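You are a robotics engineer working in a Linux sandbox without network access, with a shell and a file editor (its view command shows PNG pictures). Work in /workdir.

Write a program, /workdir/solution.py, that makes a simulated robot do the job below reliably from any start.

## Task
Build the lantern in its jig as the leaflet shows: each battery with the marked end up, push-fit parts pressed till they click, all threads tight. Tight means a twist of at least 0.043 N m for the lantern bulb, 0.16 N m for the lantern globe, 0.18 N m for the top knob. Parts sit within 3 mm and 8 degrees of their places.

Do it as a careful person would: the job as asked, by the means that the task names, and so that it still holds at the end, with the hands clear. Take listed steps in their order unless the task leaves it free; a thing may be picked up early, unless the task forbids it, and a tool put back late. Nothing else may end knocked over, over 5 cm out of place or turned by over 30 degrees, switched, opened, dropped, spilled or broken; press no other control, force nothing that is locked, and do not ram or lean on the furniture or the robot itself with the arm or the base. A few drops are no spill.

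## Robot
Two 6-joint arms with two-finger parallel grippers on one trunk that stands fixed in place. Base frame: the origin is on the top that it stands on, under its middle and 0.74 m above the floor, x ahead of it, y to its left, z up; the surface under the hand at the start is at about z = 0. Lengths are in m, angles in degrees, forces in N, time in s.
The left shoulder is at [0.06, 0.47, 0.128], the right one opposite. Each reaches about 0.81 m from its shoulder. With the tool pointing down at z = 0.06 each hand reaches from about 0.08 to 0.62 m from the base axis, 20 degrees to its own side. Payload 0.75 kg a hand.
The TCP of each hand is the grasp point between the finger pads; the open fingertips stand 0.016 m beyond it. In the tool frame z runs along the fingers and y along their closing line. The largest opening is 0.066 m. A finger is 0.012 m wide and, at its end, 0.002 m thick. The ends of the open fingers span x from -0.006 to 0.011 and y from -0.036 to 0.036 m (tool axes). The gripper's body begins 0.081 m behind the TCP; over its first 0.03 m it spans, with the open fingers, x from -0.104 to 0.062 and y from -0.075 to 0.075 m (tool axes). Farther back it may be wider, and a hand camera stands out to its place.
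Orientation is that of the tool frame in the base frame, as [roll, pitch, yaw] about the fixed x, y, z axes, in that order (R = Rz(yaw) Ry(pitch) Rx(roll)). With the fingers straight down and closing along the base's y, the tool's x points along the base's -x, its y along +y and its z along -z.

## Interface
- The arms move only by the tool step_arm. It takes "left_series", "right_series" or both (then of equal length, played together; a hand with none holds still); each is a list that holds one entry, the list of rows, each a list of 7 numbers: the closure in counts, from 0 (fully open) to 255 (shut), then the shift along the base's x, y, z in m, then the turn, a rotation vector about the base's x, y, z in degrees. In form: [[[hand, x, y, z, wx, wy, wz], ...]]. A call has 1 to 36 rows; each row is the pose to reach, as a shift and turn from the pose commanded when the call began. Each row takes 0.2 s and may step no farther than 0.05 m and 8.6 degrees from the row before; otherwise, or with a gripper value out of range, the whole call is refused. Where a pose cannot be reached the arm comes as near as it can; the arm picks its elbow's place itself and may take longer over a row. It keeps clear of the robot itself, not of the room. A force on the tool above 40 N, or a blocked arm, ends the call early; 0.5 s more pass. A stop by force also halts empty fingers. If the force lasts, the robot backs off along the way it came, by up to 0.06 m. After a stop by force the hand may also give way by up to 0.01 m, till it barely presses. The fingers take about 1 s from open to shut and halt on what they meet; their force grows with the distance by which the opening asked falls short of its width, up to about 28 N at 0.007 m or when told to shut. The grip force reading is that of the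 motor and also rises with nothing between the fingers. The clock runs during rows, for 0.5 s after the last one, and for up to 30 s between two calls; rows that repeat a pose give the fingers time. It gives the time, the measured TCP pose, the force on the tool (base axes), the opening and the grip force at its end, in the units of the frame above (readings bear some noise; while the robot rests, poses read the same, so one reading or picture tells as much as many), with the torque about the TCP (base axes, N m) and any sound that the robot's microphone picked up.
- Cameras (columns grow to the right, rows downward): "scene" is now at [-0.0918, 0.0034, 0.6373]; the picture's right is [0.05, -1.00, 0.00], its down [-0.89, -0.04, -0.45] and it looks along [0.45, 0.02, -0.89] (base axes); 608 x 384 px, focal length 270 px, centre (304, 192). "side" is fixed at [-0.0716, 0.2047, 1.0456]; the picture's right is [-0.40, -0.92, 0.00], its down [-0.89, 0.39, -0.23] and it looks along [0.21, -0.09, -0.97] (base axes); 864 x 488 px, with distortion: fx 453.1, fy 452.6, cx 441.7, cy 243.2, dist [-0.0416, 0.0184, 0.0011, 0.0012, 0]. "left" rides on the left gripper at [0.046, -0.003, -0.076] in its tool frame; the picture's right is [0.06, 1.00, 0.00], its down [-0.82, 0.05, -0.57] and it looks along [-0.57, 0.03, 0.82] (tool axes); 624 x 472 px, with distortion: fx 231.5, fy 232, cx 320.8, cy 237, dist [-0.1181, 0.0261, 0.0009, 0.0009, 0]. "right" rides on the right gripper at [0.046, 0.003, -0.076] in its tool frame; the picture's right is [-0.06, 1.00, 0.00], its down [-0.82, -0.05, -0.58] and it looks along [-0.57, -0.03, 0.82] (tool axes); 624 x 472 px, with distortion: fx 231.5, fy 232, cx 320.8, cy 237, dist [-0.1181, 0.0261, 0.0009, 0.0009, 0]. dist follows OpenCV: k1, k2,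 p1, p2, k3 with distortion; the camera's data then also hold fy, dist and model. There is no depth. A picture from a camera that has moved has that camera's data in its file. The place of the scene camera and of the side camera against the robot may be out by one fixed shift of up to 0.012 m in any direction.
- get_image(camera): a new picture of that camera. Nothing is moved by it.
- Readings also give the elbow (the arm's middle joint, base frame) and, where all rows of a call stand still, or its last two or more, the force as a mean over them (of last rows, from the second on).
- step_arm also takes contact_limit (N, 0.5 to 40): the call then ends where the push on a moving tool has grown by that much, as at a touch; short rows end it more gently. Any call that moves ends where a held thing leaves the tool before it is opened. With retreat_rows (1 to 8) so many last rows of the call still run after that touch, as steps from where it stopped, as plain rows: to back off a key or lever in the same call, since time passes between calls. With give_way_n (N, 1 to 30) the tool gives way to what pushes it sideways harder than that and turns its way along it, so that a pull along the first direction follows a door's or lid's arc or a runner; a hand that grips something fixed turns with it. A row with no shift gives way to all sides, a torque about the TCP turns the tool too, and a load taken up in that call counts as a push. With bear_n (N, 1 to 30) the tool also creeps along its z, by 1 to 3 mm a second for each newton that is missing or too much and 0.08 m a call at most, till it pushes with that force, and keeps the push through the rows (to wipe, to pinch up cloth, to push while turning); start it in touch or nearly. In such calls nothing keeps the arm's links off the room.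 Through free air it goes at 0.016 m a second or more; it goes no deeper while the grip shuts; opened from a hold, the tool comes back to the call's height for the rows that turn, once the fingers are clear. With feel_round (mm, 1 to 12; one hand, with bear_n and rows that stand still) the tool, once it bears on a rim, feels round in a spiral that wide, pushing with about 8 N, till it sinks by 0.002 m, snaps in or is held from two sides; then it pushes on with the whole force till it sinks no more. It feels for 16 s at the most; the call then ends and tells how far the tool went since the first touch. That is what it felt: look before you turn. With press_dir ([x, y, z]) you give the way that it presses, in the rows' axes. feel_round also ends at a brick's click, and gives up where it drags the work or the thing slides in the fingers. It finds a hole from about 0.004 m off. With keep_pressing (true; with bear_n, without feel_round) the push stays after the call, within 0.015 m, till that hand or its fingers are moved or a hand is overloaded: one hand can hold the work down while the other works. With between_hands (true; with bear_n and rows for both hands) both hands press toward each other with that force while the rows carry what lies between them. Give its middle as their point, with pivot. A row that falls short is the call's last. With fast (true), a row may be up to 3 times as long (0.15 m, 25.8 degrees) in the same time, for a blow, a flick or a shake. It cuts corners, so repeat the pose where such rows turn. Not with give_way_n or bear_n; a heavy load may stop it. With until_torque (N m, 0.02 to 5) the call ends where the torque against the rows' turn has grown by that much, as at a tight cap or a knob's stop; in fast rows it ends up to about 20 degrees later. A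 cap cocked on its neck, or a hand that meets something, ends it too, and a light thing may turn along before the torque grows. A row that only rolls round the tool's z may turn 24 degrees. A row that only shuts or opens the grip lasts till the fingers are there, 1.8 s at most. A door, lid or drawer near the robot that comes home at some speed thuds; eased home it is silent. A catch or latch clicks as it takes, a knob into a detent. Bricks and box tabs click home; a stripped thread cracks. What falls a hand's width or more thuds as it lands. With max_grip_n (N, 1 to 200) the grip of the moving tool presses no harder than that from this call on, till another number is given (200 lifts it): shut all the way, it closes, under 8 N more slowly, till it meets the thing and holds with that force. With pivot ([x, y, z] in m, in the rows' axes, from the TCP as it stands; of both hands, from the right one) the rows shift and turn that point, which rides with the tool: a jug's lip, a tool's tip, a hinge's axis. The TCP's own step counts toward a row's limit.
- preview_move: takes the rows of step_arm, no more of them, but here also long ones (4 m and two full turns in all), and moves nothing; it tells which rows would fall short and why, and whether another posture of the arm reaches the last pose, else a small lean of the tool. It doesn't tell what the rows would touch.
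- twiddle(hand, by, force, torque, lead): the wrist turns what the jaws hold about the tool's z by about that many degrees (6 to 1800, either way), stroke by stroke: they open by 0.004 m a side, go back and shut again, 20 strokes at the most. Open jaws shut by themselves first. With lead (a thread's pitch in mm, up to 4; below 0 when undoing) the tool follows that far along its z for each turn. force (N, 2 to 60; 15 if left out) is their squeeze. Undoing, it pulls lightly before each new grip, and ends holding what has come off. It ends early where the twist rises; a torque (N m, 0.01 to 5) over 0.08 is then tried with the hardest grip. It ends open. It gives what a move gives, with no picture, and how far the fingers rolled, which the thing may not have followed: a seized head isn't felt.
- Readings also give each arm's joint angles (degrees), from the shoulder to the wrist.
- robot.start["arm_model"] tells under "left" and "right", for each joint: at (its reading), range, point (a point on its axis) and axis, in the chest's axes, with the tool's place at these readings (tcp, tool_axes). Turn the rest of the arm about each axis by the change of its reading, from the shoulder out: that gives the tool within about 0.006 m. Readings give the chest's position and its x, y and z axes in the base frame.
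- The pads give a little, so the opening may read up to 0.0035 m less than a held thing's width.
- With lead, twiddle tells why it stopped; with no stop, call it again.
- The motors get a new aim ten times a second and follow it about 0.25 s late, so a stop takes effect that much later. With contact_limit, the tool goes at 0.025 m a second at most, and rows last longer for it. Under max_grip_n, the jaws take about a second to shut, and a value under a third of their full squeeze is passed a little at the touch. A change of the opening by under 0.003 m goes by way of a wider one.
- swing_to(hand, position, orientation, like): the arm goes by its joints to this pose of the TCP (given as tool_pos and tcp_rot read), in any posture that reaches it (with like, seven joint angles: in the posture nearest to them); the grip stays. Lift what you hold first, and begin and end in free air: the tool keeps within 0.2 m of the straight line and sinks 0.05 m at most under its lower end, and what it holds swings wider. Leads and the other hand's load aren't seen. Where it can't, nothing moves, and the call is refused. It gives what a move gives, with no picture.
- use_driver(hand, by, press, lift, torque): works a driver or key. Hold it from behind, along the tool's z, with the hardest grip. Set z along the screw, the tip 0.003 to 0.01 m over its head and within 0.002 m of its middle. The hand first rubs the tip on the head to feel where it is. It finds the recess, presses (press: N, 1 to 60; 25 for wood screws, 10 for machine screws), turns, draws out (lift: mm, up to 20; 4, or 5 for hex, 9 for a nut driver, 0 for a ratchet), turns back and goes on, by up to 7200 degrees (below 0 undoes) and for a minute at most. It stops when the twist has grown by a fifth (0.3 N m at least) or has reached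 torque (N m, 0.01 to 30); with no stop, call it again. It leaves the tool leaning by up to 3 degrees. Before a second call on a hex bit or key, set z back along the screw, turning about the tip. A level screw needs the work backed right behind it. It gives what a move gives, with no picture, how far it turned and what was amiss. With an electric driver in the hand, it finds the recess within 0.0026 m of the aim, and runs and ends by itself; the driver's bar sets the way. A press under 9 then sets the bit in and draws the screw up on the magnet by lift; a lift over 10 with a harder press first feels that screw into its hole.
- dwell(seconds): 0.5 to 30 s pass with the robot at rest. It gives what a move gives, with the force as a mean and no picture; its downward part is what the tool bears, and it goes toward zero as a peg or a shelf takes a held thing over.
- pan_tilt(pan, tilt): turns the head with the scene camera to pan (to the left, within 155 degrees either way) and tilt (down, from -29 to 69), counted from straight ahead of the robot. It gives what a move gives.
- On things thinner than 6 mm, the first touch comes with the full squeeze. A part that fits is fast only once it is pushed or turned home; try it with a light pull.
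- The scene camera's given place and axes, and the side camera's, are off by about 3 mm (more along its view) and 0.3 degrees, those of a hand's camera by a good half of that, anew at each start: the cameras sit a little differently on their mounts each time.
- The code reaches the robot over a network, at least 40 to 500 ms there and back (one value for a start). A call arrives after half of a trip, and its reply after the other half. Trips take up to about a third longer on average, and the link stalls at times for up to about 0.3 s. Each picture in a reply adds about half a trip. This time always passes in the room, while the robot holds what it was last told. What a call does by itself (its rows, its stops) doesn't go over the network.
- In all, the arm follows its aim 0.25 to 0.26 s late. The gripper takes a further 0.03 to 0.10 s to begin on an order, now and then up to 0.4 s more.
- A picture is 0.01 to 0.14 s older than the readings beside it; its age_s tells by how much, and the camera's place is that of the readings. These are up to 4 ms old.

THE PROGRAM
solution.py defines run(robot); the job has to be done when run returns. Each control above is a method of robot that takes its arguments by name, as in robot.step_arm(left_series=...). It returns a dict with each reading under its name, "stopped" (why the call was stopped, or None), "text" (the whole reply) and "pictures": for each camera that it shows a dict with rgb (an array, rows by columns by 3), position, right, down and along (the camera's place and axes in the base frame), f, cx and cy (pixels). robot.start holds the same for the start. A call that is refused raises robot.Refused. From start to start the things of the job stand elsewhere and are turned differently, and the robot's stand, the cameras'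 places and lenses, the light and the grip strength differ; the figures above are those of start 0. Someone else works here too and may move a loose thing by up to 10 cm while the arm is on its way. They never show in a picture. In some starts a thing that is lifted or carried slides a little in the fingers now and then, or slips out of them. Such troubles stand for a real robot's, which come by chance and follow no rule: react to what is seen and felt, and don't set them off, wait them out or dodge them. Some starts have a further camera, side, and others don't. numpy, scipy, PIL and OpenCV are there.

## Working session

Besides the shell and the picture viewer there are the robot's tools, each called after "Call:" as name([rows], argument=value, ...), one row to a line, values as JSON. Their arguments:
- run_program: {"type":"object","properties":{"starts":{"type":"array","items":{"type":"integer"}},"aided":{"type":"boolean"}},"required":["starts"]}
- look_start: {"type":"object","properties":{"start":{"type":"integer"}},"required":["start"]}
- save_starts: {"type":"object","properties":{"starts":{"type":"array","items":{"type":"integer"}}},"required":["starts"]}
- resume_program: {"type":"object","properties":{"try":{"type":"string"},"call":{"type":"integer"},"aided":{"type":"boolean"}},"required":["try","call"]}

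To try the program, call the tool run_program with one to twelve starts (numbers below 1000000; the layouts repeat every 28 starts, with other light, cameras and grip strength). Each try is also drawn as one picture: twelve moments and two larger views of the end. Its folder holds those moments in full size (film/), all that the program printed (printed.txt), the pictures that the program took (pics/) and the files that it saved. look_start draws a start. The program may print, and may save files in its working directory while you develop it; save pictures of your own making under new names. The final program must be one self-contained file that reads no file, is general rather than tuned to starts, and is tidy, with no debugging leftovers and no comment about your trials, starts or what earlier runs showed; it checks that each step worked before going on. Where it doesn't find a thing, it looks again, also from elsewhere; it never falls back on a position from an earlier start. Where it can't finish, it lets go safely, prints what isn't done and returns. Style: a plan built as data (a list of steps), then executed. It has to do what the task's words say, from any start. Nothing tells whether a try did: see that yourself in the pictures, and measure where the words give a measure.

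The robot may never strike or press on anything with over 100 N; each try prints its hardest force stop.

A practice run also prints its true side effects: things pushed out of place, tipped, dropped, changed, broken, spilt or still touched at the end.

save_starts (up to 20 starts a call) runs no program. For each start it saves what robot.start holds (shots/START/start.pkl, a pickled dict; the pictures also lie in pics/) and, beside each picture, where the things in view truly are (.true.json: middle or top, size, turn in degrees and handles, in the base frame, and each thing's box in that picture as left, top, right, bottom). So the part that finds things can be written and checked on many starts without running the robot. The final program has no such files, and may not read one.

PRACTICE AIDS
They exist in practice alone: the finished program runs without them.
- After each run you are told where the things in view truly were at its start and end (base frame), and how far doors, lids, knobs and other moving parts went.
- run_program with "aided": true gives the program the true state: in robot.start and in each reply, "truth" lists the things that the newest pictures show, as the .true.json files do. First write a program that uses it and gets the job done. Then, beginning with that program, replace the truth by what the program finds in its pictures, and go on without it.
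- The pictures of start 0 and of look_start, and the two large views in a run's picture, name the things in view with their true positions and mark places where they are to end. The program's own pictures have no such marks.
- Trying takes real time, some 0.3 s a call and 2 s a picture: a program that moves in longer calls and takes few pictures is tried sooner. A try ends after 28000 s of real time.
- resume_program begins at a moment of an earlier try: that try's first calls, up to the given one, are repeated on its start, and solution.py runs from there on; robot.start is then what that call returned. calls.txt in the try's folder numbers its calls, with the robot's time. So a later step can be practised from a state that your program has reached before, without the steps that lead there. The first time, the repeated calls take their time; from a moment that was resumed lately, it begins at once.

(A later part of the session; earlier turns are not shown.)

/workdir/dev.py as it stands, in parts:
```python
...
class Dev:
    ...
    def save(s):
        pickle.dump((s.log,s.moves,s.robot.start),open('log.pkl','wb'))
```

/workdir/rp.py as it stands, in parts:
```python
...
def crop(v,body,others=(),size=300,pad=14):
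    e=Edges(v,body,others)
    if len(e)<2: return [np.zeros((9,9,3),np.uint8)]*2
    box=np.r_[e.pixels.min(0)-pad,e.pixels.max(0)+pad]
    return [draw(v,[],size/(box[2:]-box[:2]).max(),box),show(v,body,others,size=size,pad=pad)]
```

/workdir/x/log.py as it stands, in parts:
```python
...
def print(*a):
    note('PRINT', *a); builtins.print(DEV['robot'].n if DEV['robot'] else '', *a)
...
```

View /workdir/v/a.png

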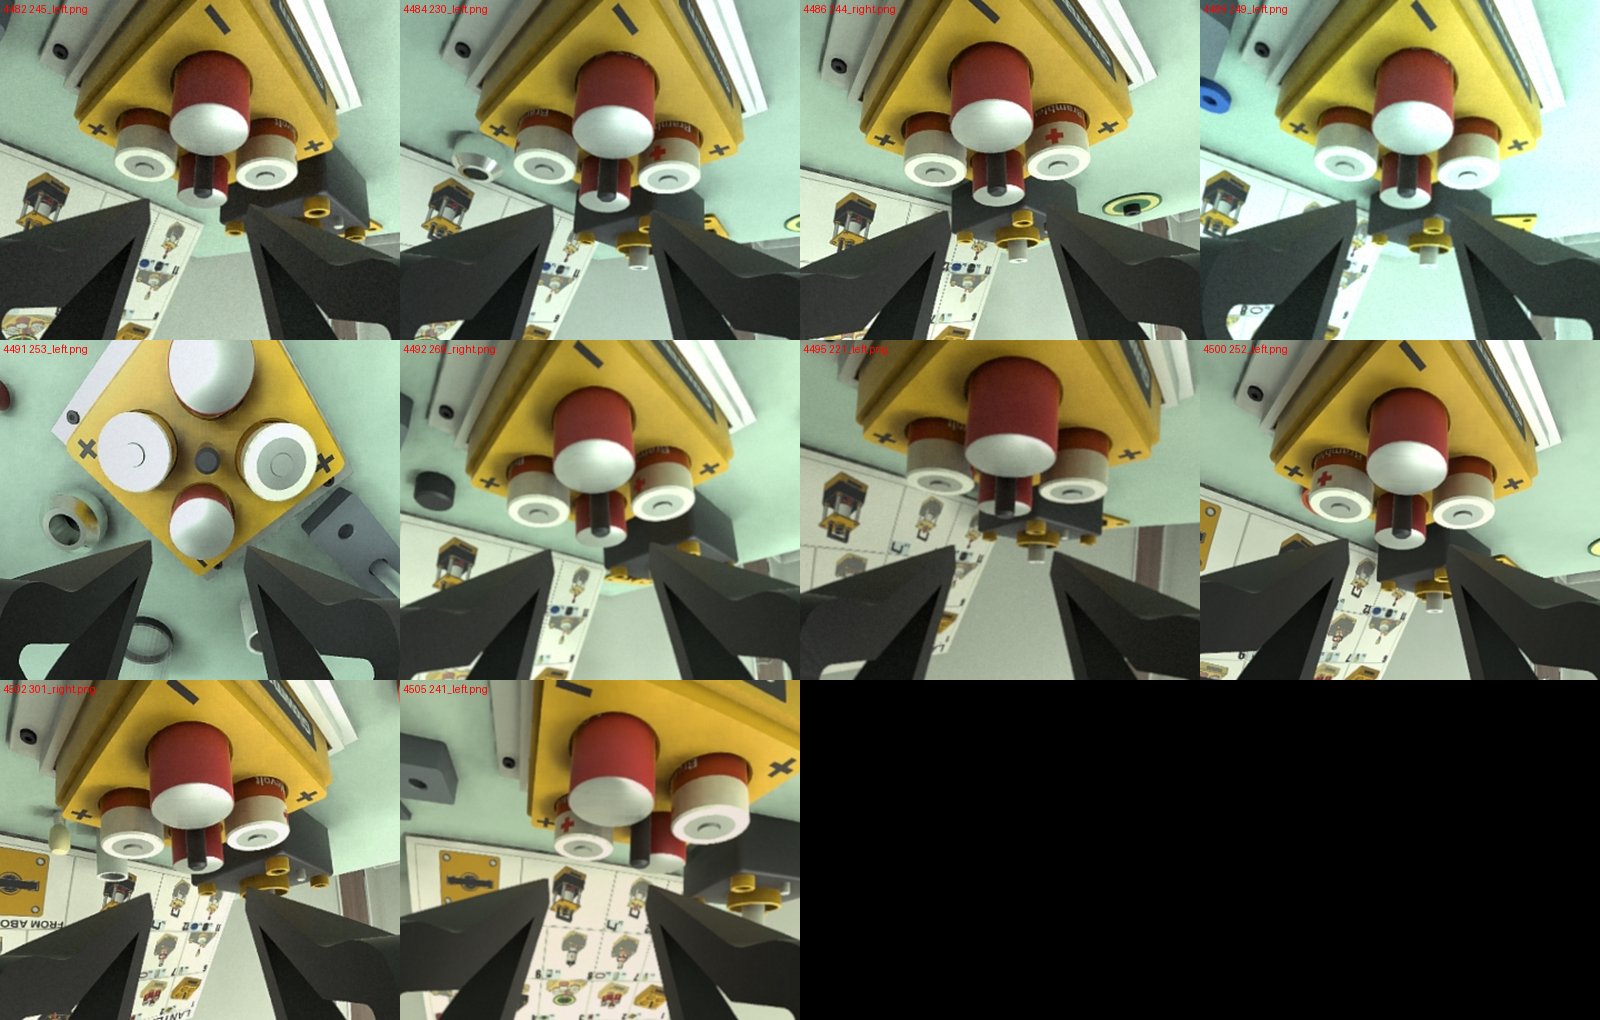

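View /workdir/runs/054_start4486/film.png

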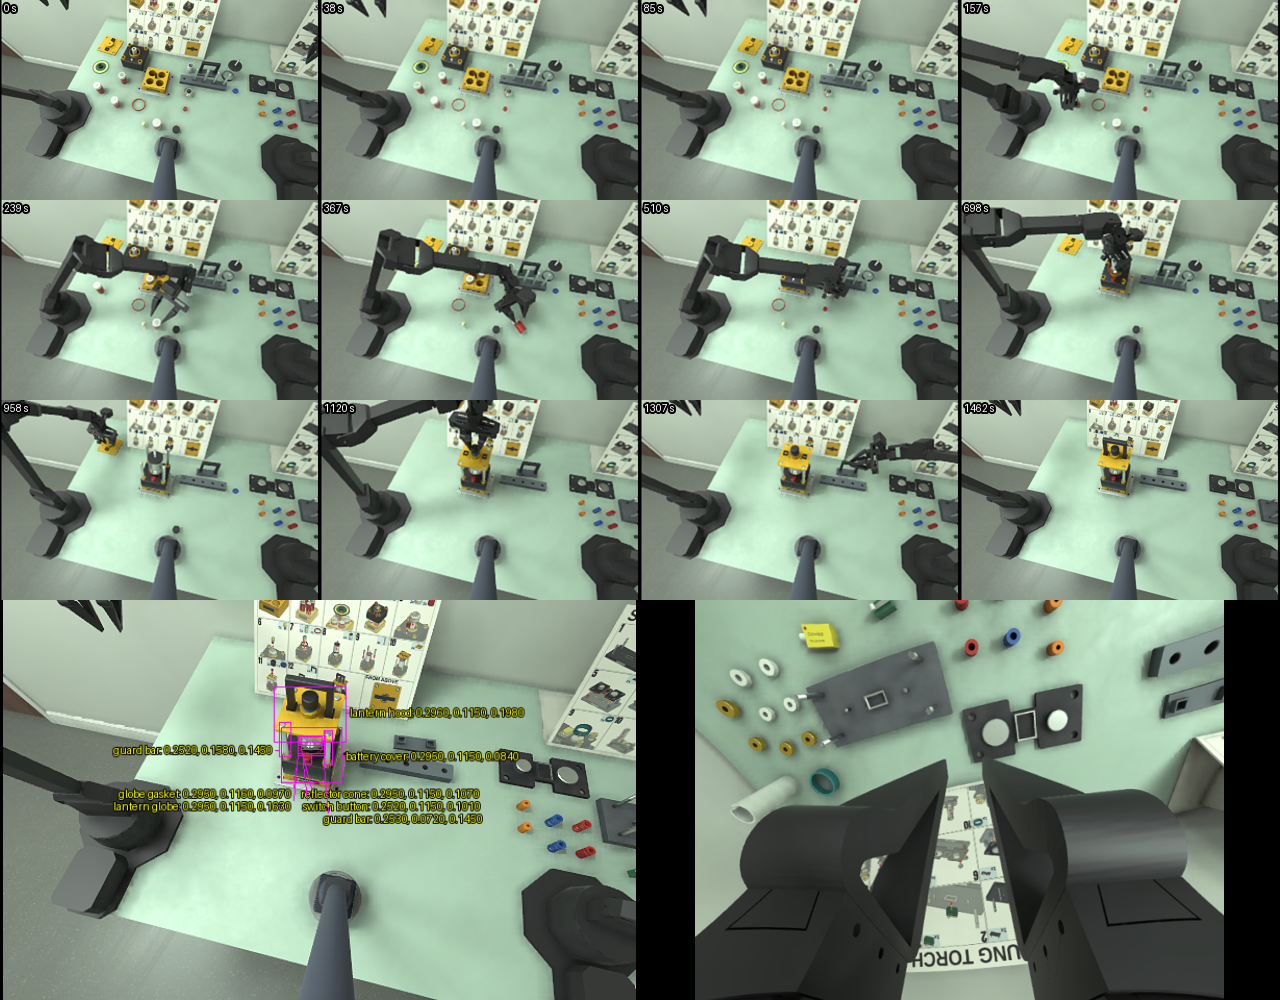

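```bash
cd /workdir && python3 - <<'E'
import glob, numpy as np, cv2
from PIL import Image, ImageDraw
runs=sorted(glob.glob('runs/054_*'))
S=Image.new('RGB',(320*5,420*2))
for i,r in enumerate(runs):
    f=sorted(glob.glob(r+'/film/11_*.png'))[0]
    im=Image.open(f).convert('RGB'); print(r,im.size)
    w,h=im.size
    c=im.crop((int(w*.37),int(h*.02),int(w*.62),int(h*.54))).resize((320,420),Image.LANCZOS)
    ImageDraw.Draw(c).text((3,3),r[-4:],fill='red'); S.paste(c,(320*(i%5),420*(i//5)))
S.save('v/ends.png')
S=Image.new('RGB',(416*4,315*5))
for i,r in enumerate(runs):
    fs=sorted(glob.glob(r+'/pics/*_left.png')+glob.glob(r+'/pics/*_right.png'),key=lambda f:int(f.split('/')[-1].split('_')[0]))
    print(r,[f.split('/')[-1] for f in fs[-4:]])
    for k,f in enumerate(fs[-2:]):
        c=Image.open(f).convert('RGB').resize((416,315),Image.LANCZOS)
        ImageDraw.Draw(c).text((3,3),r[-4:]+' '+f.split('/')[-1],fill='red'); n=2*i+k; S.paste(c,(416*(n%4),315*(n//4)))
S.save('v/lasts.png')
E
for r in runs/054_*; do echo == $r; grep -n -i "click\|pop\|thud\|crack" $r/calls.txt | wc -l; done; tail -5 runs/054_start4486/calls.txt | cut -c1-250
```

```text
runs/054_start4482 (640, 400)
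runs/054_start4484 (640, 400)
runs/054_start4486 (640, 400)
runs/054_start4489 (640, 400)
runs/054_start4491 (640, 400)
runs/054_start4492 (640, 400)
runs/054_start4495 (640, 400)
runs/054_start4500 (640, 400)
runs/054_start4502 (640, 400)
runs/054_start4505 (640, 400)
runs/054_start4482 ['910_right.png', '919_right.png', '921_right.png', '926_right.png']
runs/054_start4484 ['920_right.png', '927_right.png', '929_right.png', '935_right.png']
runs/054_start4486 ['1118_right.png', '1128_right.png', '1130_right.png', '1133_right.png']
runs/054_start4489 ['928_right.png', '934_right.png', '936_right.png', '940_right.png']
runs/054_start4491 ['945_left.png', '947_left.png', '952_left.png', '959_left.png']
runs/054_start4492 ['884_right.png', '892_right.png', '894_right.png', '899_right.png']
runs/054_start4495 ['906_right.png', '913_right.png', '915_right.png', '921_right.png']
runs/054_start4500 ['924_right.png', '932_right.png', '934_right.png', '938_right.png']
runs/054_start4502 ['914_left.png', '916_left.png', '919_left.png', '925_left.png']
runs/054_start4505 ['976_left.png', '986_left.png', '988_left.png', '993_left.png']
== runs/054_start4482
0
== runs/054_start4484
0
== runs/054_start4486
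0
== runs/054_start4489
0
== runs/054_start4491
0
== runs/054_start4492
0
== runs/054_start4495
0
== runs/054_start4500
0
== runs/054_start4502
0
== runs/054_start4505
0
1089 1454.3 s step_arm
1090 1455.0 s step_arm
1091 1456.3 s step_arm
1092 1457.5 s step_arm
1093 1462.1 s step_arm
```

View /workdir/v/ends.png

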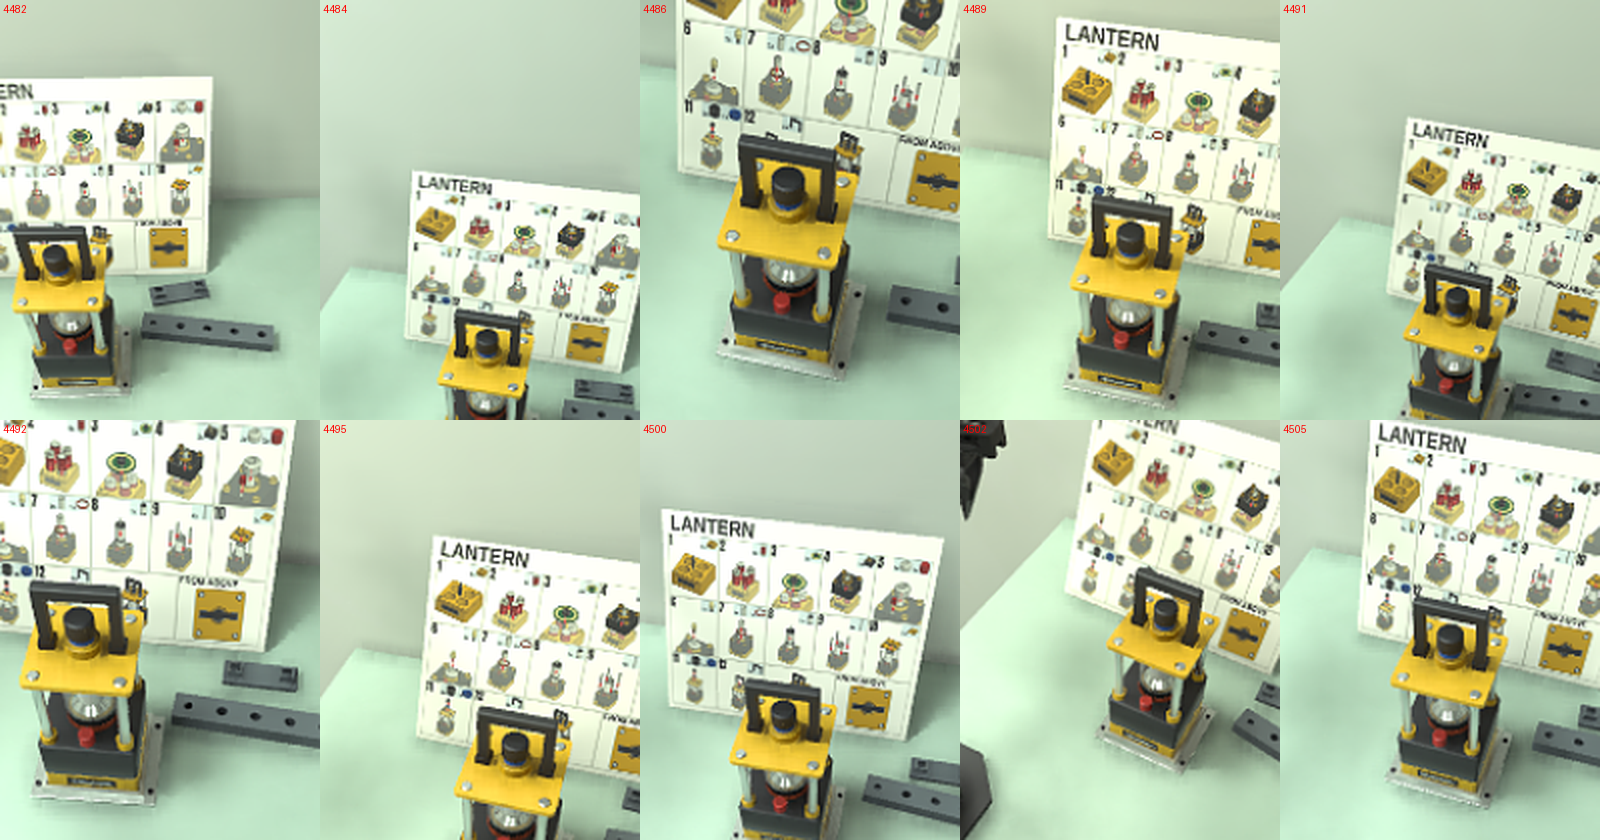

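```bash
cd /workdir && cmp solution.py runs/054_start4482/solution.py && echo same; cat src/l_screw.py; cat src/z_run.py
```

```text
same


# ---------------------------------------------------------------- threads

class Screwing:
    """Turns a part down its thread by strokes of the wrist, till the twist shows that it is tight."""

    def __init__(self, cell, arm, thing, seat):
        self.cell, self.arm, self.thing, self.seat = cell, arm, thing, seat
        self.part, self.thread = PARTS[thing.kind], THREADS[thing.kind]
        self.turned, self.idle, self.rises, self.tight = 0.0, [0.045], 0, False

    def stroke_left(self):
        return 166 - self.arm.link.sense * np.degrees(self.arm.command[5])

    def roll(self, degrees):
        """Turns the wrist alone; returns the twist beyond that of running free."""
        self.arm.roll(degrees)
        return self.arm.twist - min(np.median(self.idle), 0.07)

    def height(self, further=0.0):
        """How far above its seat the part is, or will be after some more degrees."""
        return self.thread.mouth * max(1 - (self.turned + further) / self.thread.degrees, 0) * MM

    def tool(self, height):
        rot = self.arm.tool[:3, :3]
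        return pose(self.seat[:3, 3] + Z * (height + (self.part.tips + 16) * MM), swing(rot[:, 2], -Z) @ rot)

    def begin(self):
        """The first stroke, with the hold that brought the part, if that is true to the axis."""
        arm, degrees = self.arm, min(self.stroke_left(), 270)
        if np.linalg.norm(arm.in_hand[:2, 3]) < 3 * MM and angle_between(arm.in_hand[:3, 2], -Z) < 4:
            arm.straight(shifted(arm.tool, Z * (self.height(degrees) - self.height() - 2.5 * MM)), free=False)
            self.roll(degrees)
            self.turned += degrees

    def regrip(self):
        """Lets go, turns the wrist back, and takes hold on the thread's axis."""
        arm, thing = self.arm, self.thing
        thing.where = shifted(self.seat, Z * self.height())
        arm.grip(opening_for(thing.kind, 8), max_grip_n=200)
        if np.linalg.norm(arm.miss(self.tool(self.height()))) > 0.01:
            rise = (self.part.top - self.part.tips + 12) * MM
            place = self.tool(self.height() + rise)[:3, 3]
            self.cell.travel(arm, arm.posture(pose(place, tool_down(heading(place - arm.link.shoulder)))))
            arm.settle(self.tool(self.height() + rise - 8 * MM))
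        arm.settle(self.tool(self.height() + 0.5 * MM), across=2 * MM, height=4 * MM, degrees=2)
        self.roll(self.stroke_left() - 330)
        arm.settle(self.tool(self.height() + 0.5 * MM), across=0.6 * MM)

    def squeeze(self, newtons, degrees):
        """Shuts the fingers and bears on the part for a turn by so many degrees."""
        arm = self.arm
        arm.grip(0, max_grip_n=newtons)
        if not arm.holds(self.thing.kind):
            arm.grip(0)
        self.thing.misses = (self.thing.misses + 1) * (not arm.holds(self.thing.kind))
        if self.thing.misses:
            raise Trouble(f'the fingers closed to {arm.width / MM:.0f} mm on the {self.thing.kind}')
        if degrees:
            arm.straight(shifted(arm.tool, Z * (self.height(degrees) - self.height() - 0.5 * MM)), free=False)

    def back_off(self):
        """After a slip, takes the hand up and away, so that the lantern stands by itself."""
        if self.arm.holds(self.thing.kind):
            self.arm.grip(opening_for(self.thing.kind, 4), max_grip_n=200)
        self.arm.lift((self.part.top - self.part.tips + 15) * MM)

    def run_down(self):
        """Turns the part with a light grip till the twist rises or the fingers slide round it; tells whether they did."""
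        while self.turned < 1.5 * self.thread.degrees + 720:
            self.regrip()
            self.squeeze(self.thread.squeeze, 330)
            while self.stroke_left() > 5:
                step = min(self.stroke_left(), 112 if self.turned < self.thread.degrees - 210 else 19)
                self.turned += step
                try:
                    twist = self.roll(step)
                except Slip:
                    self.back_off()
                    self.regrip()
                    return True
                if twist > 0.05:
                    return True
                self.idle.append(self.arm.twist)
        return False

    def pull_tight(self):
        """Turns on in small steps with the hardest grip; tells whether the part got tight.

        Short of the thread's full length, a twist has to be higher to count, since it may be mere rubbing.
        """
        twists, margin = [], 0.04 if self.turned > self.thread.degrees - 40 else 0.12
        if self.stroke_left() < 90:
            self.regrip()
        self.squeeze(200, 0)
        try:
            while self.stroke_left() > 4 and (len(twists) < 8 or max(twists[-8:]) > 0.05):
                self.turned += 4
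                twists.append(self.roll(4))
                if twists[-1] > 1.25 * self.thread.torque + margin:
                    return True
        except Slip:
            self.back_off()
        return sum(twist > self.thread.torque + margin / 2 for twist in twists) >= 3

    def finish(self):
        """Tells whether the part got tight; if not, its thread has not taken and it rests on the mouth."""
        while not self.tight and self.run_down():
            self.tight, self.rises = self.pull_tight(), self.rises + 1
        self.arm.grip(opening_for(self.thing.kind, 8), max_grip_n=200)
        if self.rises > 3 and not self.tight:
            raise Trouble('it resists, but the fingers cannot pull it tight')
        self.thing.where = shifted(self.seat, Z * self.thread.mouth * MM * (not self.tight))
        return self.tight


# ---------------------------------------------------------------- the job

PLAN = [
    Step('battery', (-23, 23, 9.9), entry=36, leeway=27),
    Step('battery', (23, -23, 9.9), entry=36, leeway=27),
    Step('battery', (23, 23, 71.3), entry=36, leeway=27, over=True),
    Step('battery', (-23, -23, 71.3), entry=36, leeway=27, over=True),
    Step('disc', (0, 0, 70.8), entry=11.5, leeway=6),
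    Step('cover', (0, 0, 38.5), entry=9, clear=50, snaps=True, bulky=True),
    Step('cone', (0, 0, 92.9), entry=29, drop=6, leeway=16),
    Step('button', (-43.3, 0, 92.9), entry=9, clear=15),
    Step('bulb', (0, 0, 117), entry=11),
    Step('tube', (0, 0, 119.7), entry=8, clear=36),
    Step('gasket', (0, 0, 92.9), entry=14.5, clear=78, leeway=11),
    Step('globe', (0, 0, 100.5), entry=8, clear=70, bulky=True),
    *[Step('bar', (x, y, 92.9), entry=9.6, snaps=True) for x, y in POSTS],
    Step('hood', (0, 0, 189), entry=36),
    Step('washer', (0, 0, 207), entry=18, leeway=11),
    Step('knob', (0, 0, 215), entry=10),
    Step('handle', (0, 0, 195), entry=9, clear=40, snaps=True)]
ON_THE_TABLE = ['rack', 'stand', 'leaflet'] + [step.kind for step in PLAN if step.kind not in ('bar', 'handle')]


def run(robot):
    fitter, to_do = Fitter(Scout(Cell(robot))), list(PLAN)
    try:
        fitter.scout.begin(ON_THE_TABLE)
        while to_do:
            if to_do[0].bulky:
                fitter.make_room(to_do)
            fitter.carry_out(to_do[0])
            to_do.pop(0)
    except (Trouble, Failure) as trouble:
        print(f'Stopped: {trouble}.')
    fitter.stand_clear()
    print('Not fitted: ' + ', '.join(step.kind for step in to_do) if to_do else 'The lantern is built.')
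```

```bash
cd /workdir && grep -n -i "run [0-9]\|start [0-9]\|trial\|debug\|todo\|fixme\|earlier\|practice\|\btest" solution.py; echo ---; grep -n "print(\|^import\|^from\|note(\|LOG\|log(" solution.py; echo ---; cat x/log.py | head -80; cat mk.sh; cat build.py
```

```text
---
6:import re
7:from collections import Counter, namedtuple
8:from contextlib import suppress
9:from copy import copy
10:from functools import cached_property
11:from itertools import product
13:import cv2
14:import numpy as np
15:from numpy.linalg import inv as inverse
16:from scipy.sparse.csgraph import shortest_path
17:from scipy.spatial import ConvexHull
18:from scipy.spatial.distance import cdist
19:from scipy.spatial.transform import Rotation
1277:    return np.log(np.float32(rgb) + 20) @ np.float32([[1, 0, 0.33], [-1, -1, 0.33], [0, 1, 0.33]])
2299:                print(f'making room: {trouble}')
2319:                print(f'{step.kind}: {trouble}')
2385:        print(f'{thing.kind}: let go in its seat and not seen anywhere else')
2439:                print(f'{thing.kind}: {trouble}')
2477:                print(trouble)
2513:        print(f'Stopped: {trouble}.')
2515:    print('Not fitted: ' + ', '.join(step.kind for step in to_do) if to_do else 'The lantern is built.')
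---


# ================================================================ dev harness
import pickle, time, io, os, glob, traceback, builtins
np.set_printoptions(precision=1, suppress=True, linewidth=220)
DEV = dict(fitter=None, robot=None, step=0, log=None, fits=[], t0=time.time())
def note(*a):
    r = DEV['robot']
    if DEV['log'] is None: DEV['log'] = open('log.txt', 'w', buffering=1) if r and not getattr(r, 'offline', 0) else __import__('sys').stdout
    builtins.print('%4d' % (r.n if r else 0), *a, file=DEV['log'])
def print(*a):
    note('PRINT', *a); builtins.print(DEV['robot'].n if DEV['robot'] else '', *a)
class Proxy:
    offline = 0
    def __init__(s, robot, n=0): s.robot, s.n, s.start, s.Refused, s.clock, s.truth = robot, n, robot.start, robot.Refused, 0, None
    def __getattr__(s, name):
        def call(**kw):
            r = getattr(s.robot, name)(**kw); s.n += 1; s.clock = r.get('clock', s.clock)
            if name != 'get_image':
                extra = [l for l in r['text'].split('\n') if l and not l.startswith(('clock', 'left_', 'right_', 'chest', 'head', 'left joints', 'right joints', 'stops so far'))]
                if extra: note('   >>', ' | '.join(extra)[:260])
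            elif 'truth' in r:
                tr = r['truth']; s.truth = tr['things'] if isinstance(tr, dict) else tr
            return r
        return call
class Pk(pickle.Pickler):
    def persistent_id(s, o):
        if isinstance(o, Proxy): return ('robot',)
        if isinstance(o, type) and globals().get(o.__name__) is o and o.__module__ not in ('collections', 'builtins'): return ('cls', o.__name__)
        if isinstance(o, Prism):
            for k, v in SHAPES.items():
                for i, x in enumerate(v):
                    if x is o: return ('solid', k, i)
class Unpk(pickle.Unpickler):
    def persistent_load(s, p):
        if p[0] == 'solid': return SHAPES[p[1]][min(p[2], len(SHAPES[p[1]]) - 1)]
        return DEV['robot'] if p[0] == 'robot' else globals()[p[1]]
def snapshot(name):
    if getattr(DEV['robot'], 'offline', 0): return
    os.makedirs('snap', exist_ok=True); r = DEV['robot']
    with open('snap/%s.pkl' % name, 'wb') as f: Pk(f).dump(dict(fitter=DEV['fitter'], n=r.n, step=DEV['step'], truth=r.truth, fits=DEV['fits']))
def restore(path):
    st = Unpk(open(path, 'rb')).load(); DEV.update(fitter=st['fitter'], step=st['step']); DEV['robot'].n = st['n']
    for t in st['fitter'].cell.things + st['fitter'].scout.missing:
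        t.solids = list(SHAPES[t.kind]); t.__dict__.pop('extent', None); t.__dict__.setdefault('elusive', False); t.__dict__.setdefault('misses', 0); t.__dict__.setdefault('poles_known', False)
        t.where = pose(t.where[:3, 3], Rotation.from_matrix(t.where[:3, :3]).as_matrix())
    st['fitter'].scout.__dict__.setdefault('mistakes', [])
    if st['fitter'].leg: st['fitter'].leg.__dict__.setdefault('bumped', False)
    return st
def hook(cls, name, after=None, before=None):
    f = getattr(cls, name)
    def g(self, *a, **k):
        pre = before(self, *a, **k) if before else None; c0 = time.process_time()
        out = f(self, *a, **k); DEV['cpu'] = time.process_time() - c0
        if after: after(self, out, pre, *a, **k)
        return out
    setattr(cls, name, g)
LAST = []
def _fit(self, out, pre, body, views, *a, **k):
    self.first = body.where.copy(); LAST.append(self); del LAST[:-12]
hook(Fit, '__init__', _fit)
def fs(f, rot=None):
    rot = f.first[:3, :3] if rot is None else rot
    return '%s%s a%.2f/%d' % (rot @ f.step[:3] / MM, np.degrees(rot @ f.step[3:]), f.agreement, f.count)
def clr(self, *a, **k): LAST.clear()
def xyz(w): return '%s t%.0f y%.0f' % (np.round(w[:3, 3] / MM), angle_between(w[:3, 2], Z), heading(w[:3, 0] if abs(w[2, 2]) > .7 else w[:3, 2]))
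hook(Cell, 'look', lambda s, v, p, arm: snapshot('%04d' % DEV['robot'].n))
hook(Calibration, 'add', lambda s, ok, p, v: note('cal', v.arm.name, ok, fs(LAST[-1]), np.round(getattr(s, 'misfits', [0])[-1], 1)))
hook(Scout, 'calibrate', lambda s, o, p, b: note('errors', *[(np.degrees(a.error[:7]), a.error[7:10] / MM) for a in s.cell.arms], xyz(b.where)))
hook(Scout, 'look_at', lambda s, v, p, pt: note('look_at', pt / MM, v and v.arm.name))
hook(Scout, 'best_pose', lambda s, w, p, t, *a, **k: note('best', t.kind, w[1] and xyz(w[1].where), '%.2f' % w[0], 'cpu %.0f' % DEV['cpu']))
hook(Scout, 'find_again', None, lambda s, things, near, *a, **k: note('FIND', [t.kind for t in things], near / MM))
hook(Scout, 'sighted', lambda s, w, p, t, *a, **k: note(' sighted', t[0].kind, w, *map(fs, LAST)), clr)
hook(Scout, 'read_poles', lambda s, w, p, t, w0, v: t.kind == 'battery' and note(' poles', 'SWAPPED' * (w is not w0), 'known' if t.poles_known else '?', *['a%.2f' % f.agreement for f in LAST[-2:]]))
hook(Scout, 'displaced', lambda s, g, p, v, n: (g or LAST) and note(' displaced', [t.kind for t in g], *[xyz(f.first) + fs(f) for f in LAST]), clr)
hook(Scout, 'track', lambda s, w, p, h, v: note(' ' + h.kind, fs(LAST[-1]), 'seen', (w - h.where)[:3, 3] / MM))
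hook(Leg, 'head_for', lambda s, w, p, pl, ih: s.tried and note('REFUGE', xyz(pl.where)))
hook(Leg, 'lower_to_table', lambda s, w, p: note('LAID DOWN'))
def _leg(s, o, p, st):
    if not o: return note('NO ROUTE', [xyz(t.where) for t in s.loose(st)])
#!/bin/bash
# mk.sh [UNTIL] [RUN SNAP]  -> dev build
cd /workdir; echo > /tmp/opt.py
[ -n "$1" ] && echo "UNTIL = $1" >> /tmp/opt.py
[ -n "$2" ] && echo "RESUME = ('$2', '$3')" >> /tmp/opt.py
python3 build.py src/z_run.py /tmp/opt.py x/log.py
import sys,glob,os
def build(*extra,out='/workdir/solution.py'):
    s=''.join(open(f).read() for f in sorted(glob.glob('/workdir/src/[a-y]_*.py')))
    for f in extra or ['/workdir/src/z_run.py']: s+=open(f).read()
    compile(s,out,'exec'); open(out,'w').write(s); print('built',len(s.split('\n')),'lines')
if __name__=='__main__': build(*sys.argv[1:])
```

```bash
cd /workdir && sed -n 80,140p x/log.py; grep -n "THREADS = " -A6 solution.py; ./mk.sh
```

```text
    if not o: return note('NO ROUTE', [xyz(t.where) for t in s.loose(st)])
    g = s.leg.grasp; note('LEG', st.kind, g.arm.name, 'hold', g.number, 'lean', g.hold.lean, 'cost %.1f' % g.cost, xyz(g.source.where), '->', 'SEAT' if g.last else xyz(g.target.where), 'cpu %.0f' % DEV['cpu'])
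hook(Fitter, 'choose', _leg)
hook(Fitter, 'way_out', lambda s, g, p, st: note('WAY OUT', g and (g.thing.kind, g.arm.name, g.grasp.hold.lean, xyz(g.goal)), 'cpu %.0f' % DEV['cpu']))
def _hold(s, v, p):
    d = inverse(s.grasp.hold.in_hand); rel = s.arm.in_hand @ d
    note(' hold', (apply(rel, PAD) - PAD) / MM, np.degrees(turn_of(rel[:3, :3])), 'SLID' * (s.anchor is not p), *['a%.2f/%d' % (f.agreement, f.count) for f in LAST], 'w %.1f' % (s.arm.width / MM))
hook(Leg, 'measure_hold', _hold, lambda s: (LAST.clear(), s.anchor)[1])
def off(s): return (apply(s.arm.tool @ s.arm.in_hand, s.foot) - apply(s.goal, s.foot)) / MM
hook(Leg, 'align', lambda s, o, p, *a, **k: note(' aligned', off(s), 'F', s.arm.force))
TRACE = []
_straight = Arm.straight
def straight(self, tool, free=True):
    _straight(self, tool, free)
    if not free: TRACE.append('%.1f:%.0fN' % (self.miss(tool)[2] / -MM, self.force[2]))
Arm.straight = straight
hook(Leg, 'lower', lambda s, o, p, *a: note(' lower', o, off(s), 'lags', *TRACE, s.arm.heard or ''), lambda s, *a: TRACE.clear())
hook(Fitter, 'confirm', lambda s, o, p, st: note(' confirm', o, *map(fs, LAST[-4:] if st.leeway > 9 else LAST[-1:])))
hook(Fitter, 'press', lambda s, o, p, pt: note(' press', pt / MM))
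TW = []
hook(Screwing, 'roll', lambda s, o, p, d: d > 0 and TW.append('%.0f:%.2f' % (d, o)))
def _tw(s, o, p): note(' screw', s.turned, o, 'idle %.3f' % np.median(s.idle), *TW); TW.clear()
hook(Screwing, 'run_down', _tw); hook(Screwing, 'pull_tight', _tw)
def _step(s, st):
    snapshot('step%02d' % DEV['step']); note('== STEP', DEV['step'], st.kind, 'clock %.0f real %.0f cpu %.0f' % (DEV['robot'].clock, time.time() - DEV['t0'], time.process_time()))
def _done(s, *a): DEV['step'] += 1
hook(Fitter, 'carry_out', _done, _step)
RESUME, UNTIL = globals().get('RESUME'), globals().get('UNTIL', 99)
def run(robot):
    DEV['robot'] = robot = Proxy(robot)
    try:
        if RESUME:
            restore(glob.glob('/workdir/runs/%s/snap/%s.pkl' % RESUME)[0]); fitter = DEV['fitter']
            for a in fitter.cell.arms: c = a.command; a.read(robot.start)
        else:
            DEV['fitter'] = fitter = Fitter(Scout(Cell(robot)))
            fitter.scout.begin(ON_THE_TABLE); note('missing', [t.kind for t in fitter.scout.missing])
        for step in PLAN[DEV['step']:UNTIL]:
            if step.bulky: fitter.make_room(PLAN[DEV['step']:])
            fitter.carry_out(step)
    except (Trouble, Failure) as trouble:
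        print('Stopped:', trouble)
    except Exception:
        note(traceback.format_exc()); builtins.print(traceback.format_exc()[-300:]); return
    snapshot('end'); fitter.stand_clear()
    print('steps done', DEV['step'], 'clock %.0f real %.0f cpu %.0f' % (robot.clock, time.time() - DEV['t0'], time.process_time()))
424:THREADS = {'bulb': Thread(4, 890, 0.043, 200), 'globe': Thread(7.5, 700, 0.16, 7), 'knob': Thread(8, 2150, 0.18, 12)}
425-REVERSIBLE = ('tube', 'gasket', 'bar', 'washer')
426-OVER, ON_SIDE = about(X, 180), about(Y, 90)
427-# A battery turned over so that it fills the same space, or so that its red part does.
428-END_FOR_END, RED_FOR_RED = pose(Z * 61.4 * MM, OVER), pose(Z * 45.9 * MM, OVER)
429-CONTENTS = {'rack': [('bar', pose(np.r_[at, 6] * MM)) for at in BAR_HOLES], 'stand': [('handle', pose(Z * 4 * MM))]}
430-
built 2642 lines
```

Call:
run_program(starts=[5600,5601,5608,5613,5618,5624], aided=true)

```text
start 5600: the program ran to its end; ended at 1447 s after 925 calls; force stops 0; side effects: none; picture: runs/055_start5600/film.png
truly, at the start (base frame, m): large battery middle [0.203, -0.061, 0.031], turned 83.0 degrees; large battery middle [0.096, 0.149, 0.031], turned 46.0 degrees; large battery middle [0.169, 0.167, 0.031], turned 113.0 degrees; large battery middle [0.277, 0.288, 0.031], turned -63.0 degrees; contact disc middle [0.083, 0.28, 0.008], turned 47.0 degrees; reflector cone middle [0.231, -0.199, 0.014], turned 151.0 degrees; diffuser tube middle [0.41, 0.03, 0.024], turned -138.0 degrees; globe gasket middle [0.407, 0.17, 0.004], turned 115.0 degrees; lantern hood middle [0.311, 0.433, 0.009], turned 146.0 degrees; sealing washer middle [0.259, -0.008, 0.004], turned -105.0 degrees; battery cover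 middle [0.39, 0.28, 0.045], turned -90.0 degrees; switch button middle [0.258, -0.12, 0.008], turned 47.0 degrees; lantern bulb middle [0.299, -0.277, 0.019], turned 102.0 degrees; lantern globe middle [0.153, 0.065, 0.062], turned 131.0 degrees; guard bar middle [0.323, -0.049, 0.058], turned -79.0 degrees; guard bar middle [0.331, -0.094, 0.058], turned -79.0 degrees
truly, at the end (base frame, m): large battery middle [0.317, 0.092, 0.041], turned 102.0 degrees; large battery middle [0.271, 0.093, 0.041], turned -102.0 degrees; large battery middle [0.319, 0.138, 0.041], turned -55.0 degrees; large battery middle [0.272, 0.138, 0.041], turned -90.0 degrees; contact disc middle [0.295, 0.115, 0.079], turned 28.0 degrees; reflector cone middle [0.294, 0.115, 0.107], turned 148.0 degrees; diffuser tube middle [0.295, 0.116, 0.144], turned -139.0 degrees; globe gasket middle [0.295, 0.115, 0.097], turned -125.0 degrees; lantern hood middle [0.294, 0.116, 0.198], turned 90.0 degrees; sealing washer middle [0.295, 0.116, 0.211], turned -110.0 degrees; battery cover middle [0.295, 0.115, 0.084], turned -90.0 degrees; switch button middle [0.252, 0.115, 0.101], turned 101.0 degrees; lantern bulb middle [0.295, 0.115, 0.135], turned -145.0 degrees; lantern globe middle [0.295, 0.115, 0.163], turned 151.0 degrees; guard bar middle [0.252, 0.072, 0.145], turned -75.0 degrees; guard bar middle [0.252, 0.158, 0.145], turned -75.0 degrees
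925 steps done 20 clock 1447 real 2091 cpu 206

start 5601: the program ran to its end; ended at 1339 s after 948 calls; force stops 0; side effects: none; picture: runs/055_start5601/film.png
truly, at the start (base frame, m): large battery middle [0.159, 0.267, 0.031], turned -146.0 degrees; large battery middle [-0.013, 0.291, 0.031], turned 32.0 degrees; large battery middle [0.253, 0.245, 0.031], turned -98.0 degrees; large battery middle [0.221, 0.328, 0.031], turned 99.0 degrees; contact disc middle [0.35, 0.455, 0.008], turned 10.0 degrees; reflector cone middle [0.156, -0.162, 0.014], turned -8.0 degrees; diffuser tube middle [0.261, -0.243, 0.024], turned 19.0 degrees; globe gasket middle [0.429, 0.123, 0.004], turned 95.0 degrees; lantern hood middle [0.486, 0.415, 0.009], turned -173.0 degrees; sealing washer middle [0.142, -0.036, 0.004], turned 17.0 degrees; battery cover middle [0.362, 0.269, 0.045], turned 77.0 degrees; switch button middle [0.45, -0.252, 0.008], turned 126.0 degrees; lantern bulb middle [0.198, -0.002, 0.019], turned 124.0 degrees; lantern globe middle [0.136, 0.161, 0.062], turned 61.0 degrees; guard bar middle [0.356, -0.045, 0.058], turned -84.0 degrees; guard bar middle [0.36, -0.09, 0.058], turned -84.0 degrees
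truly, at the end (base frame, m): large battery middle [0.319, 0.138, 0.041], turned 150.0 degrees; large battery middle [0.318, 0.092, 0.041], turned 98.0 degrees; large battery middle [0.272, 0.139, 0.041], turned -107.0 degrees; large battery middle [0.272, 0.093, 0.041], turned 147.0 degrees; contact disc middle [0.295, 0.115, 0.079], turned -92.0 degrees; reflector cone middle [0.296, 0.115, 0.107], turned 15.0 degrees; diffuser tube middle [0.296, 0.116, 0.144], turned 151.0 degrees; globe gasket middle [0.295, 0.115, 0.097], turned -128.0 degrees; lantern hood middle [0.296, 0.115, 0.198], turned 90.0 degrees; sealing washer middle [0.296, 0.116, 0.211], turned 47.0 degrees; battery cover middle [0.295, 0.115, 0.084], turned -90.0 degrees; switch button middle [0.252, 0.115, 0.101], turned -118.0 degrees; lantern bulb middle [0.295, 0.115, 0.135], turned -38.0 degrees; lantern globe middle [0.295, 0.115, 0.163], turned 76.0 degrees; guard bar middle [0.253, 0.072, 0.145], turned -90.0 degrees; guard bar middle [0.252, 0.158, 0.145], turned -73.0 degrees
948 steps done 20 clock 1339 real 2054 cpu 240

start 5608: the program ran to its end; ended at 1370 s after 862 calls; force stops 0; side effects: none; picture: runs/055_start5608/film.png
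truly, at the start (base frame, m): large battery middle [0.165, 0.111, 0.031], turned 71.0 degrees; large battery middle [0.219, 0.252, 0.031], turned 52.0 degrees; large battery middle [0.3, 0.266, 0.031], turned -24.0 degrees; large battery middle [0.333, 0.391, 0.031], turned 118.0 degrees; contact disc middle [0.053, 0.298, 0.008], turned 148.0 degrees; reflector cone middle [0.206, 0.015, 0.014], turned 174.0 degrees; diffuser tube middle [0.492, 0.011, 0.024], turned 19.0 degrees; globe gasket middle [0.138, -0.082, 0.004], turned -178.0 degrees; lantern hood middle [0.507, 0.412, 0.009], turned 167.0 degrees; sealing washer middle [0.226, -0.101, 0.004], turned 132.0 degrees; battery cover middle [0.45, 0.266, 0.045], turned -86.0 degrees; switch button middle [0.321, -0.19, 0.008], turned -7.0 degrees; lantern bulb middle [0.486, 0.07, 0.019], turned 32.0 degrees; lantern globe middle [0.311, -0.072, 0.062], turned -126.0 degrees; guard bar middle [0.415, -0.06, 0.058], turned -90.0 degrees; guard bar middle [0.415, -0.105, 0.058], turned -90.0 degrees
truly, at the end (base frame, m): large battery middle [0.368, 0.137, 0.041], turned -83.0 degrees; large battery middle [0.322, 0.138, 0.041], turned 61.0 degrees; large battery middle [0.368, 0.092, 0.041], turned -33.0 degrees; large battery middle [0.322, 0.092, 0.041], turned 176.0 degrees; contact disc middle [0.345, 0.115, 0.079], turned 138.0 degrees; reflector cone middle [0.345, 0.115, 0.107], turned -149.0 degrees; diffuser tube middle [0.345, 0.115, 0.144], turned 50.0 degrees; globe gasket middle [0.344, 0.115, 0.097], turned -135.0 degrees; lantern hood middle [0.345, 0.115, 0.198], turned 90.0 degrees; sealing washer middle [0.345, 0.115, 0.211], turned 140.0 degrees; battery cover middle [0.345,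 0.115, 0.084], turned -90.0 degrees; switch button middle [0.302, 0.115, 0.101], turned 19.0 degrees; lantern bulb middle [0.345, 0.115, 0.135], turned -102.0 degrees; lantern globe middle [0.345, 0.115, 0.163], turned -67.0 degrees; guard bar middle [0.302, 0.072, 0.145], turned -90.0 degrees; guard bar middle [0.302, 0.158, 0.145], turned -92.0 degrees
862 steps done 20 clock 1370 real 1903 cpu 187

start 5613: the program ran to its end; ended at 1343 s after 892 calls; force stops 0; side effects: none; picture: runs/055_start5613/film.png
truly, at the start (base frame, m): large battery middle [0.216, 0.096, 0.031], turned -177.0 degrees; large battery middle [0.223, 0.287, 0.031], turned -114.0 degrees; large battery middle [0.305, 0.245, 0.031], turned 117.0 degrees; large battery middle [0.219, 0.399, 0.031], turned -44.0 degrees; contact disc middle [0.306, 0.414, 0.008], turned -81.0 degrees; reflector cone middle [0.432, -0.173, 0.014], turned 34.0 degrees; diffuser tube middle [0.5, -0.165, 0.024], turned 32.0 degrees; globe gasket middle [0.224, -0.175, 0.004], turned 69.0 degrees; lantern hood middle [0.437, 0.438, 0.009], turned 179.0 degrees; sealing washer middle [0.242, -0.077, 0.004], turned -143.0 degrees; battery cover middle [0.423, 0.282, 0.045], turned 0.0 degrees; switch button middle [0.18, -0.021, 0.008], turned -151.0 degrees; lantern bulb middle [0.403, -0.239, 0.019], turned 105.0 degrees; lantern globe middle [0.277, -0.261, 0.062], turned 179.0 degrees; guard bar middle [0.318, -0.048, 0.058], turned -95.0 degrees; guard bar middle [0.315, -0.093, 0.058], turned -95.0 degrees
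truly, at the end (base frame, m): large battery middle [0.368, 0.092, 0.041], turned -158.0 degrees; large battery middle [0.368, 0.138, 0.041], turned 35.0 degrees; large battery middle [0.321, 0.093, 0.041], turned -35.0 degrees; large battery middle [0.322, 0.139, 0.041], turned -68.0 degrees; contact disc middle [0.345, 0.115, 0.079], turned -177.0 degrees; reflector cone middle [0.344, 0.115, 0.107], turned 91.0 degrees; diffuser tube middle [0.345, 0.115, 0.144], turned -44.0 degrees; globe gasket middle [0.344, 0.116, 0.097], turned 102.0 degrees; lantern hood middle [0.345, 0.115, 0.198], turned 90.0 degrees; sealing washer middle [0.345, 0.115, 0.211], turned -176.0 degrees; battery cover middle [0.345, 0.115, 0.084], turned -90.0 degrees; switch button middle [0.302, 0.115, 0.101], turned -74.0 degrees; lantern bulb middle [0.345, 0.115, 0.135], turned -151.0 degrees; lantern globe middle [0.345, 0.115, 0.163], turned -127.0 degrees; guard bar middle [0.302, 0.072, 0.145], turned -91.0 degrees; guard bar middle [0.302, 0.158, 0.145], turned -76.0 degrees
892 steps done 20 clock 1342 real 1945 cpu 173

start 5618: the program ran to its end; ended at 1598 s after 929 calls; force stops 0; side effects: none; picture: runs/055_start5618/film.png
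truly, at the start (base frame, m): large battery middle [0.304, 0.276, 0.031], turned -2.0 degrees; large battery middle [0.279, 0.383, 0.031], turned -168.0 degrees; large battery middle [0.272, -0.118, 0.031], turned -68.0 degrees; large battery middle [0.192, 0.347, 0.031], turned -137.0 degrees; contact disc middle [0.145, 0.181, 0.008], turned 9.0 degrees; reflector cone middle [0.54, -0.246, 0.014], turned -51.0 degrees; diffuser tube middle [0.24, -0.282, 0.024], turned -34.0 degrees; globe gasket middle [0.196, 0.074, 0.004], turned 177.0 degrees; lantern hood middle [0.52, 0.425, 0.009], turned -114.0 degrees; sealing washer middle [0.344, -0.04, 0.004], turned 173.0 degrees; battery cover middle [0.434, 0.262, 0.045], turned -82.0 degrees; switch button middle [0.249, -0.167, 0.008], turned 152.0 degrees; lantern bulb middle [0.297, -0.011, 0.019], turned -16.0 degrees; lantern globe middle [0.115, -0.022, 0.062], turned 111.0 degrees; guard bar middle [0.415, -0.06, 0.058], turned -90.0 degrees; guard bar middle [0.415, -0.105, 0.058], turned -90.0 degrees
truly, at the end (base frame, m): large battery middle [0.367, 0.139, 0.041], turned -83.0 degrees; large battery middle [0.322, 0.139, 0.041], turned 156.0 degrees; large battery middle [0.321, 0.092, 0.041], turned 32.0 degrees; large battery middle [0.367, 0.092, 0.041], turned -154.0 degrees; contact disc middle [0.345, 0.115, 0.079], turned -16.0 degrees; reflector cone middle [0.344, 0.115, 0.107], turned 22.0 degrees; diffuser tube middle [0.344, 0.115, 0.144], turned 82.0 degrees; globe gasket middle [0.344, 0.115, 0.097], turned -158.0 degrees; lantern hood middle [0.345, 0.115, 0.198], turned 89.0 degrees; sealing washer middle [0.345, 0.115, 0.211], turned 112.0 degrees; battery cover middle [0.345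, 0.115, 0.084], turned -90.0 degrees; switch button middle [0.302, 0.115, 0.101], turned -149.0 degrees; lantern bulb middle [0.345, 0.115, 0.135], turned 175.0 degrees; lantern globe middle [0.345, 0.115, 0.163], turned 73.0 degrees; guard bar middle [0.302, 0.072, 0.145], turned -90.0 degrees; guard bar middle [0.302, 0.158, 0.145], turned -75.0 degrees
929 steps done 20 clock 1598 real 2185 cpu 194

start 5624: the program ran to its end; ended at 1215 s after 930 calls; force stops 0; side effects: none; picture: runs/055_start5624/film.png
truly, at the start (base frame, m): large battery middle [0.114, 0.148, 0.031], turned 129.0 degrees; large battery middle [0.136, 0.213, 0.031], turned -172.0 degrees; large battery middle [0.493, 0.176, 0.031], turned 40.0 degrees; large battery middle [0.334, 0.289, 0.031], turned 76.0 degrees; contact disc middle [0.222, 0.367, 0.008], turned 112.0 degrees; reflector cone middle [0.25, -0.02, 0.014], turned -90.0 degrees; diffuser tube middle [0.35, -0.103, 0.024], turned 120.0 degrees; globe gasket middle [0.14, 0.0, 0.004], turned 68.0 degrees; lantern hood middle [0.516, 0.446, 0.009], turned 23.0 degrees; sealing washer middle [0.347, -0.193, 0.004], turned 141.0 degrees; battery cover middle [0.433, 0.289, 0.045], turned -84.0 degrees; switch button middle [0.303, -0.104, 0.008], turned -71.0 degrees; lantern bulb middle [0.236, 0.095, 0.019], turned 60.0 degrees; lantern globe middle [0.447, 0.052, 0.062], turned 89.0 degrees; guard bar middle [0.428, -0.061, 0.058], turned -89.0 degrees; guard bar middle [0.429, -0.106, 0.058], turned -89.0 degrees
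truly, at the end (base frame, m): large battery middle [0.322, 0.138, 0.041], turned 157.0 degrees; large battery middle [0.368, 0.092, 0.041], turned -152.0 degrees; large battery middle [0.322, 0.092, 0.041], turned 107.0 degrees; large battery middle [0.368, 0.138, 0.041], turned 174.0 degrees; contact disc middle [0.345, 0.115, 0.079], turned 40.0 degrees; reflector cone middle [0.344, 0.115, 0.107], turned -58.0 degrees; diffuser tube middle [0.344, 0.115, 0.144], turned 135.0 degrees; globe gasket middle [0.344, 0.116, 0.097], turned 94.0 degrees; lantern hood middle [0.344, 0.115, 0.198], turned -90.0 degrees; sealing washer middle [0.344, 0.115, 0.211], turned 145.0 degrees; battery cover middle [0.345, 0.115, 0.084], turned -90.0 degrees; switch button middle [0.302, 0.115, 0.101], turned -37.0 degrees; lantern bulb middle [0.345, 0.115, 0.135], turned -106.0 degrees; lantern globe middle [0.345, 0.115, 0.163], turned 93.0 degrees; guard bar middle [0.302, 0.072, 0.145], turned -90.0 degrees; guard bar middle [0.302, 0.158, 0.145], turned -75.0 degrees
930 steps done 20 clock 1215 real 1876 cpu 182
```

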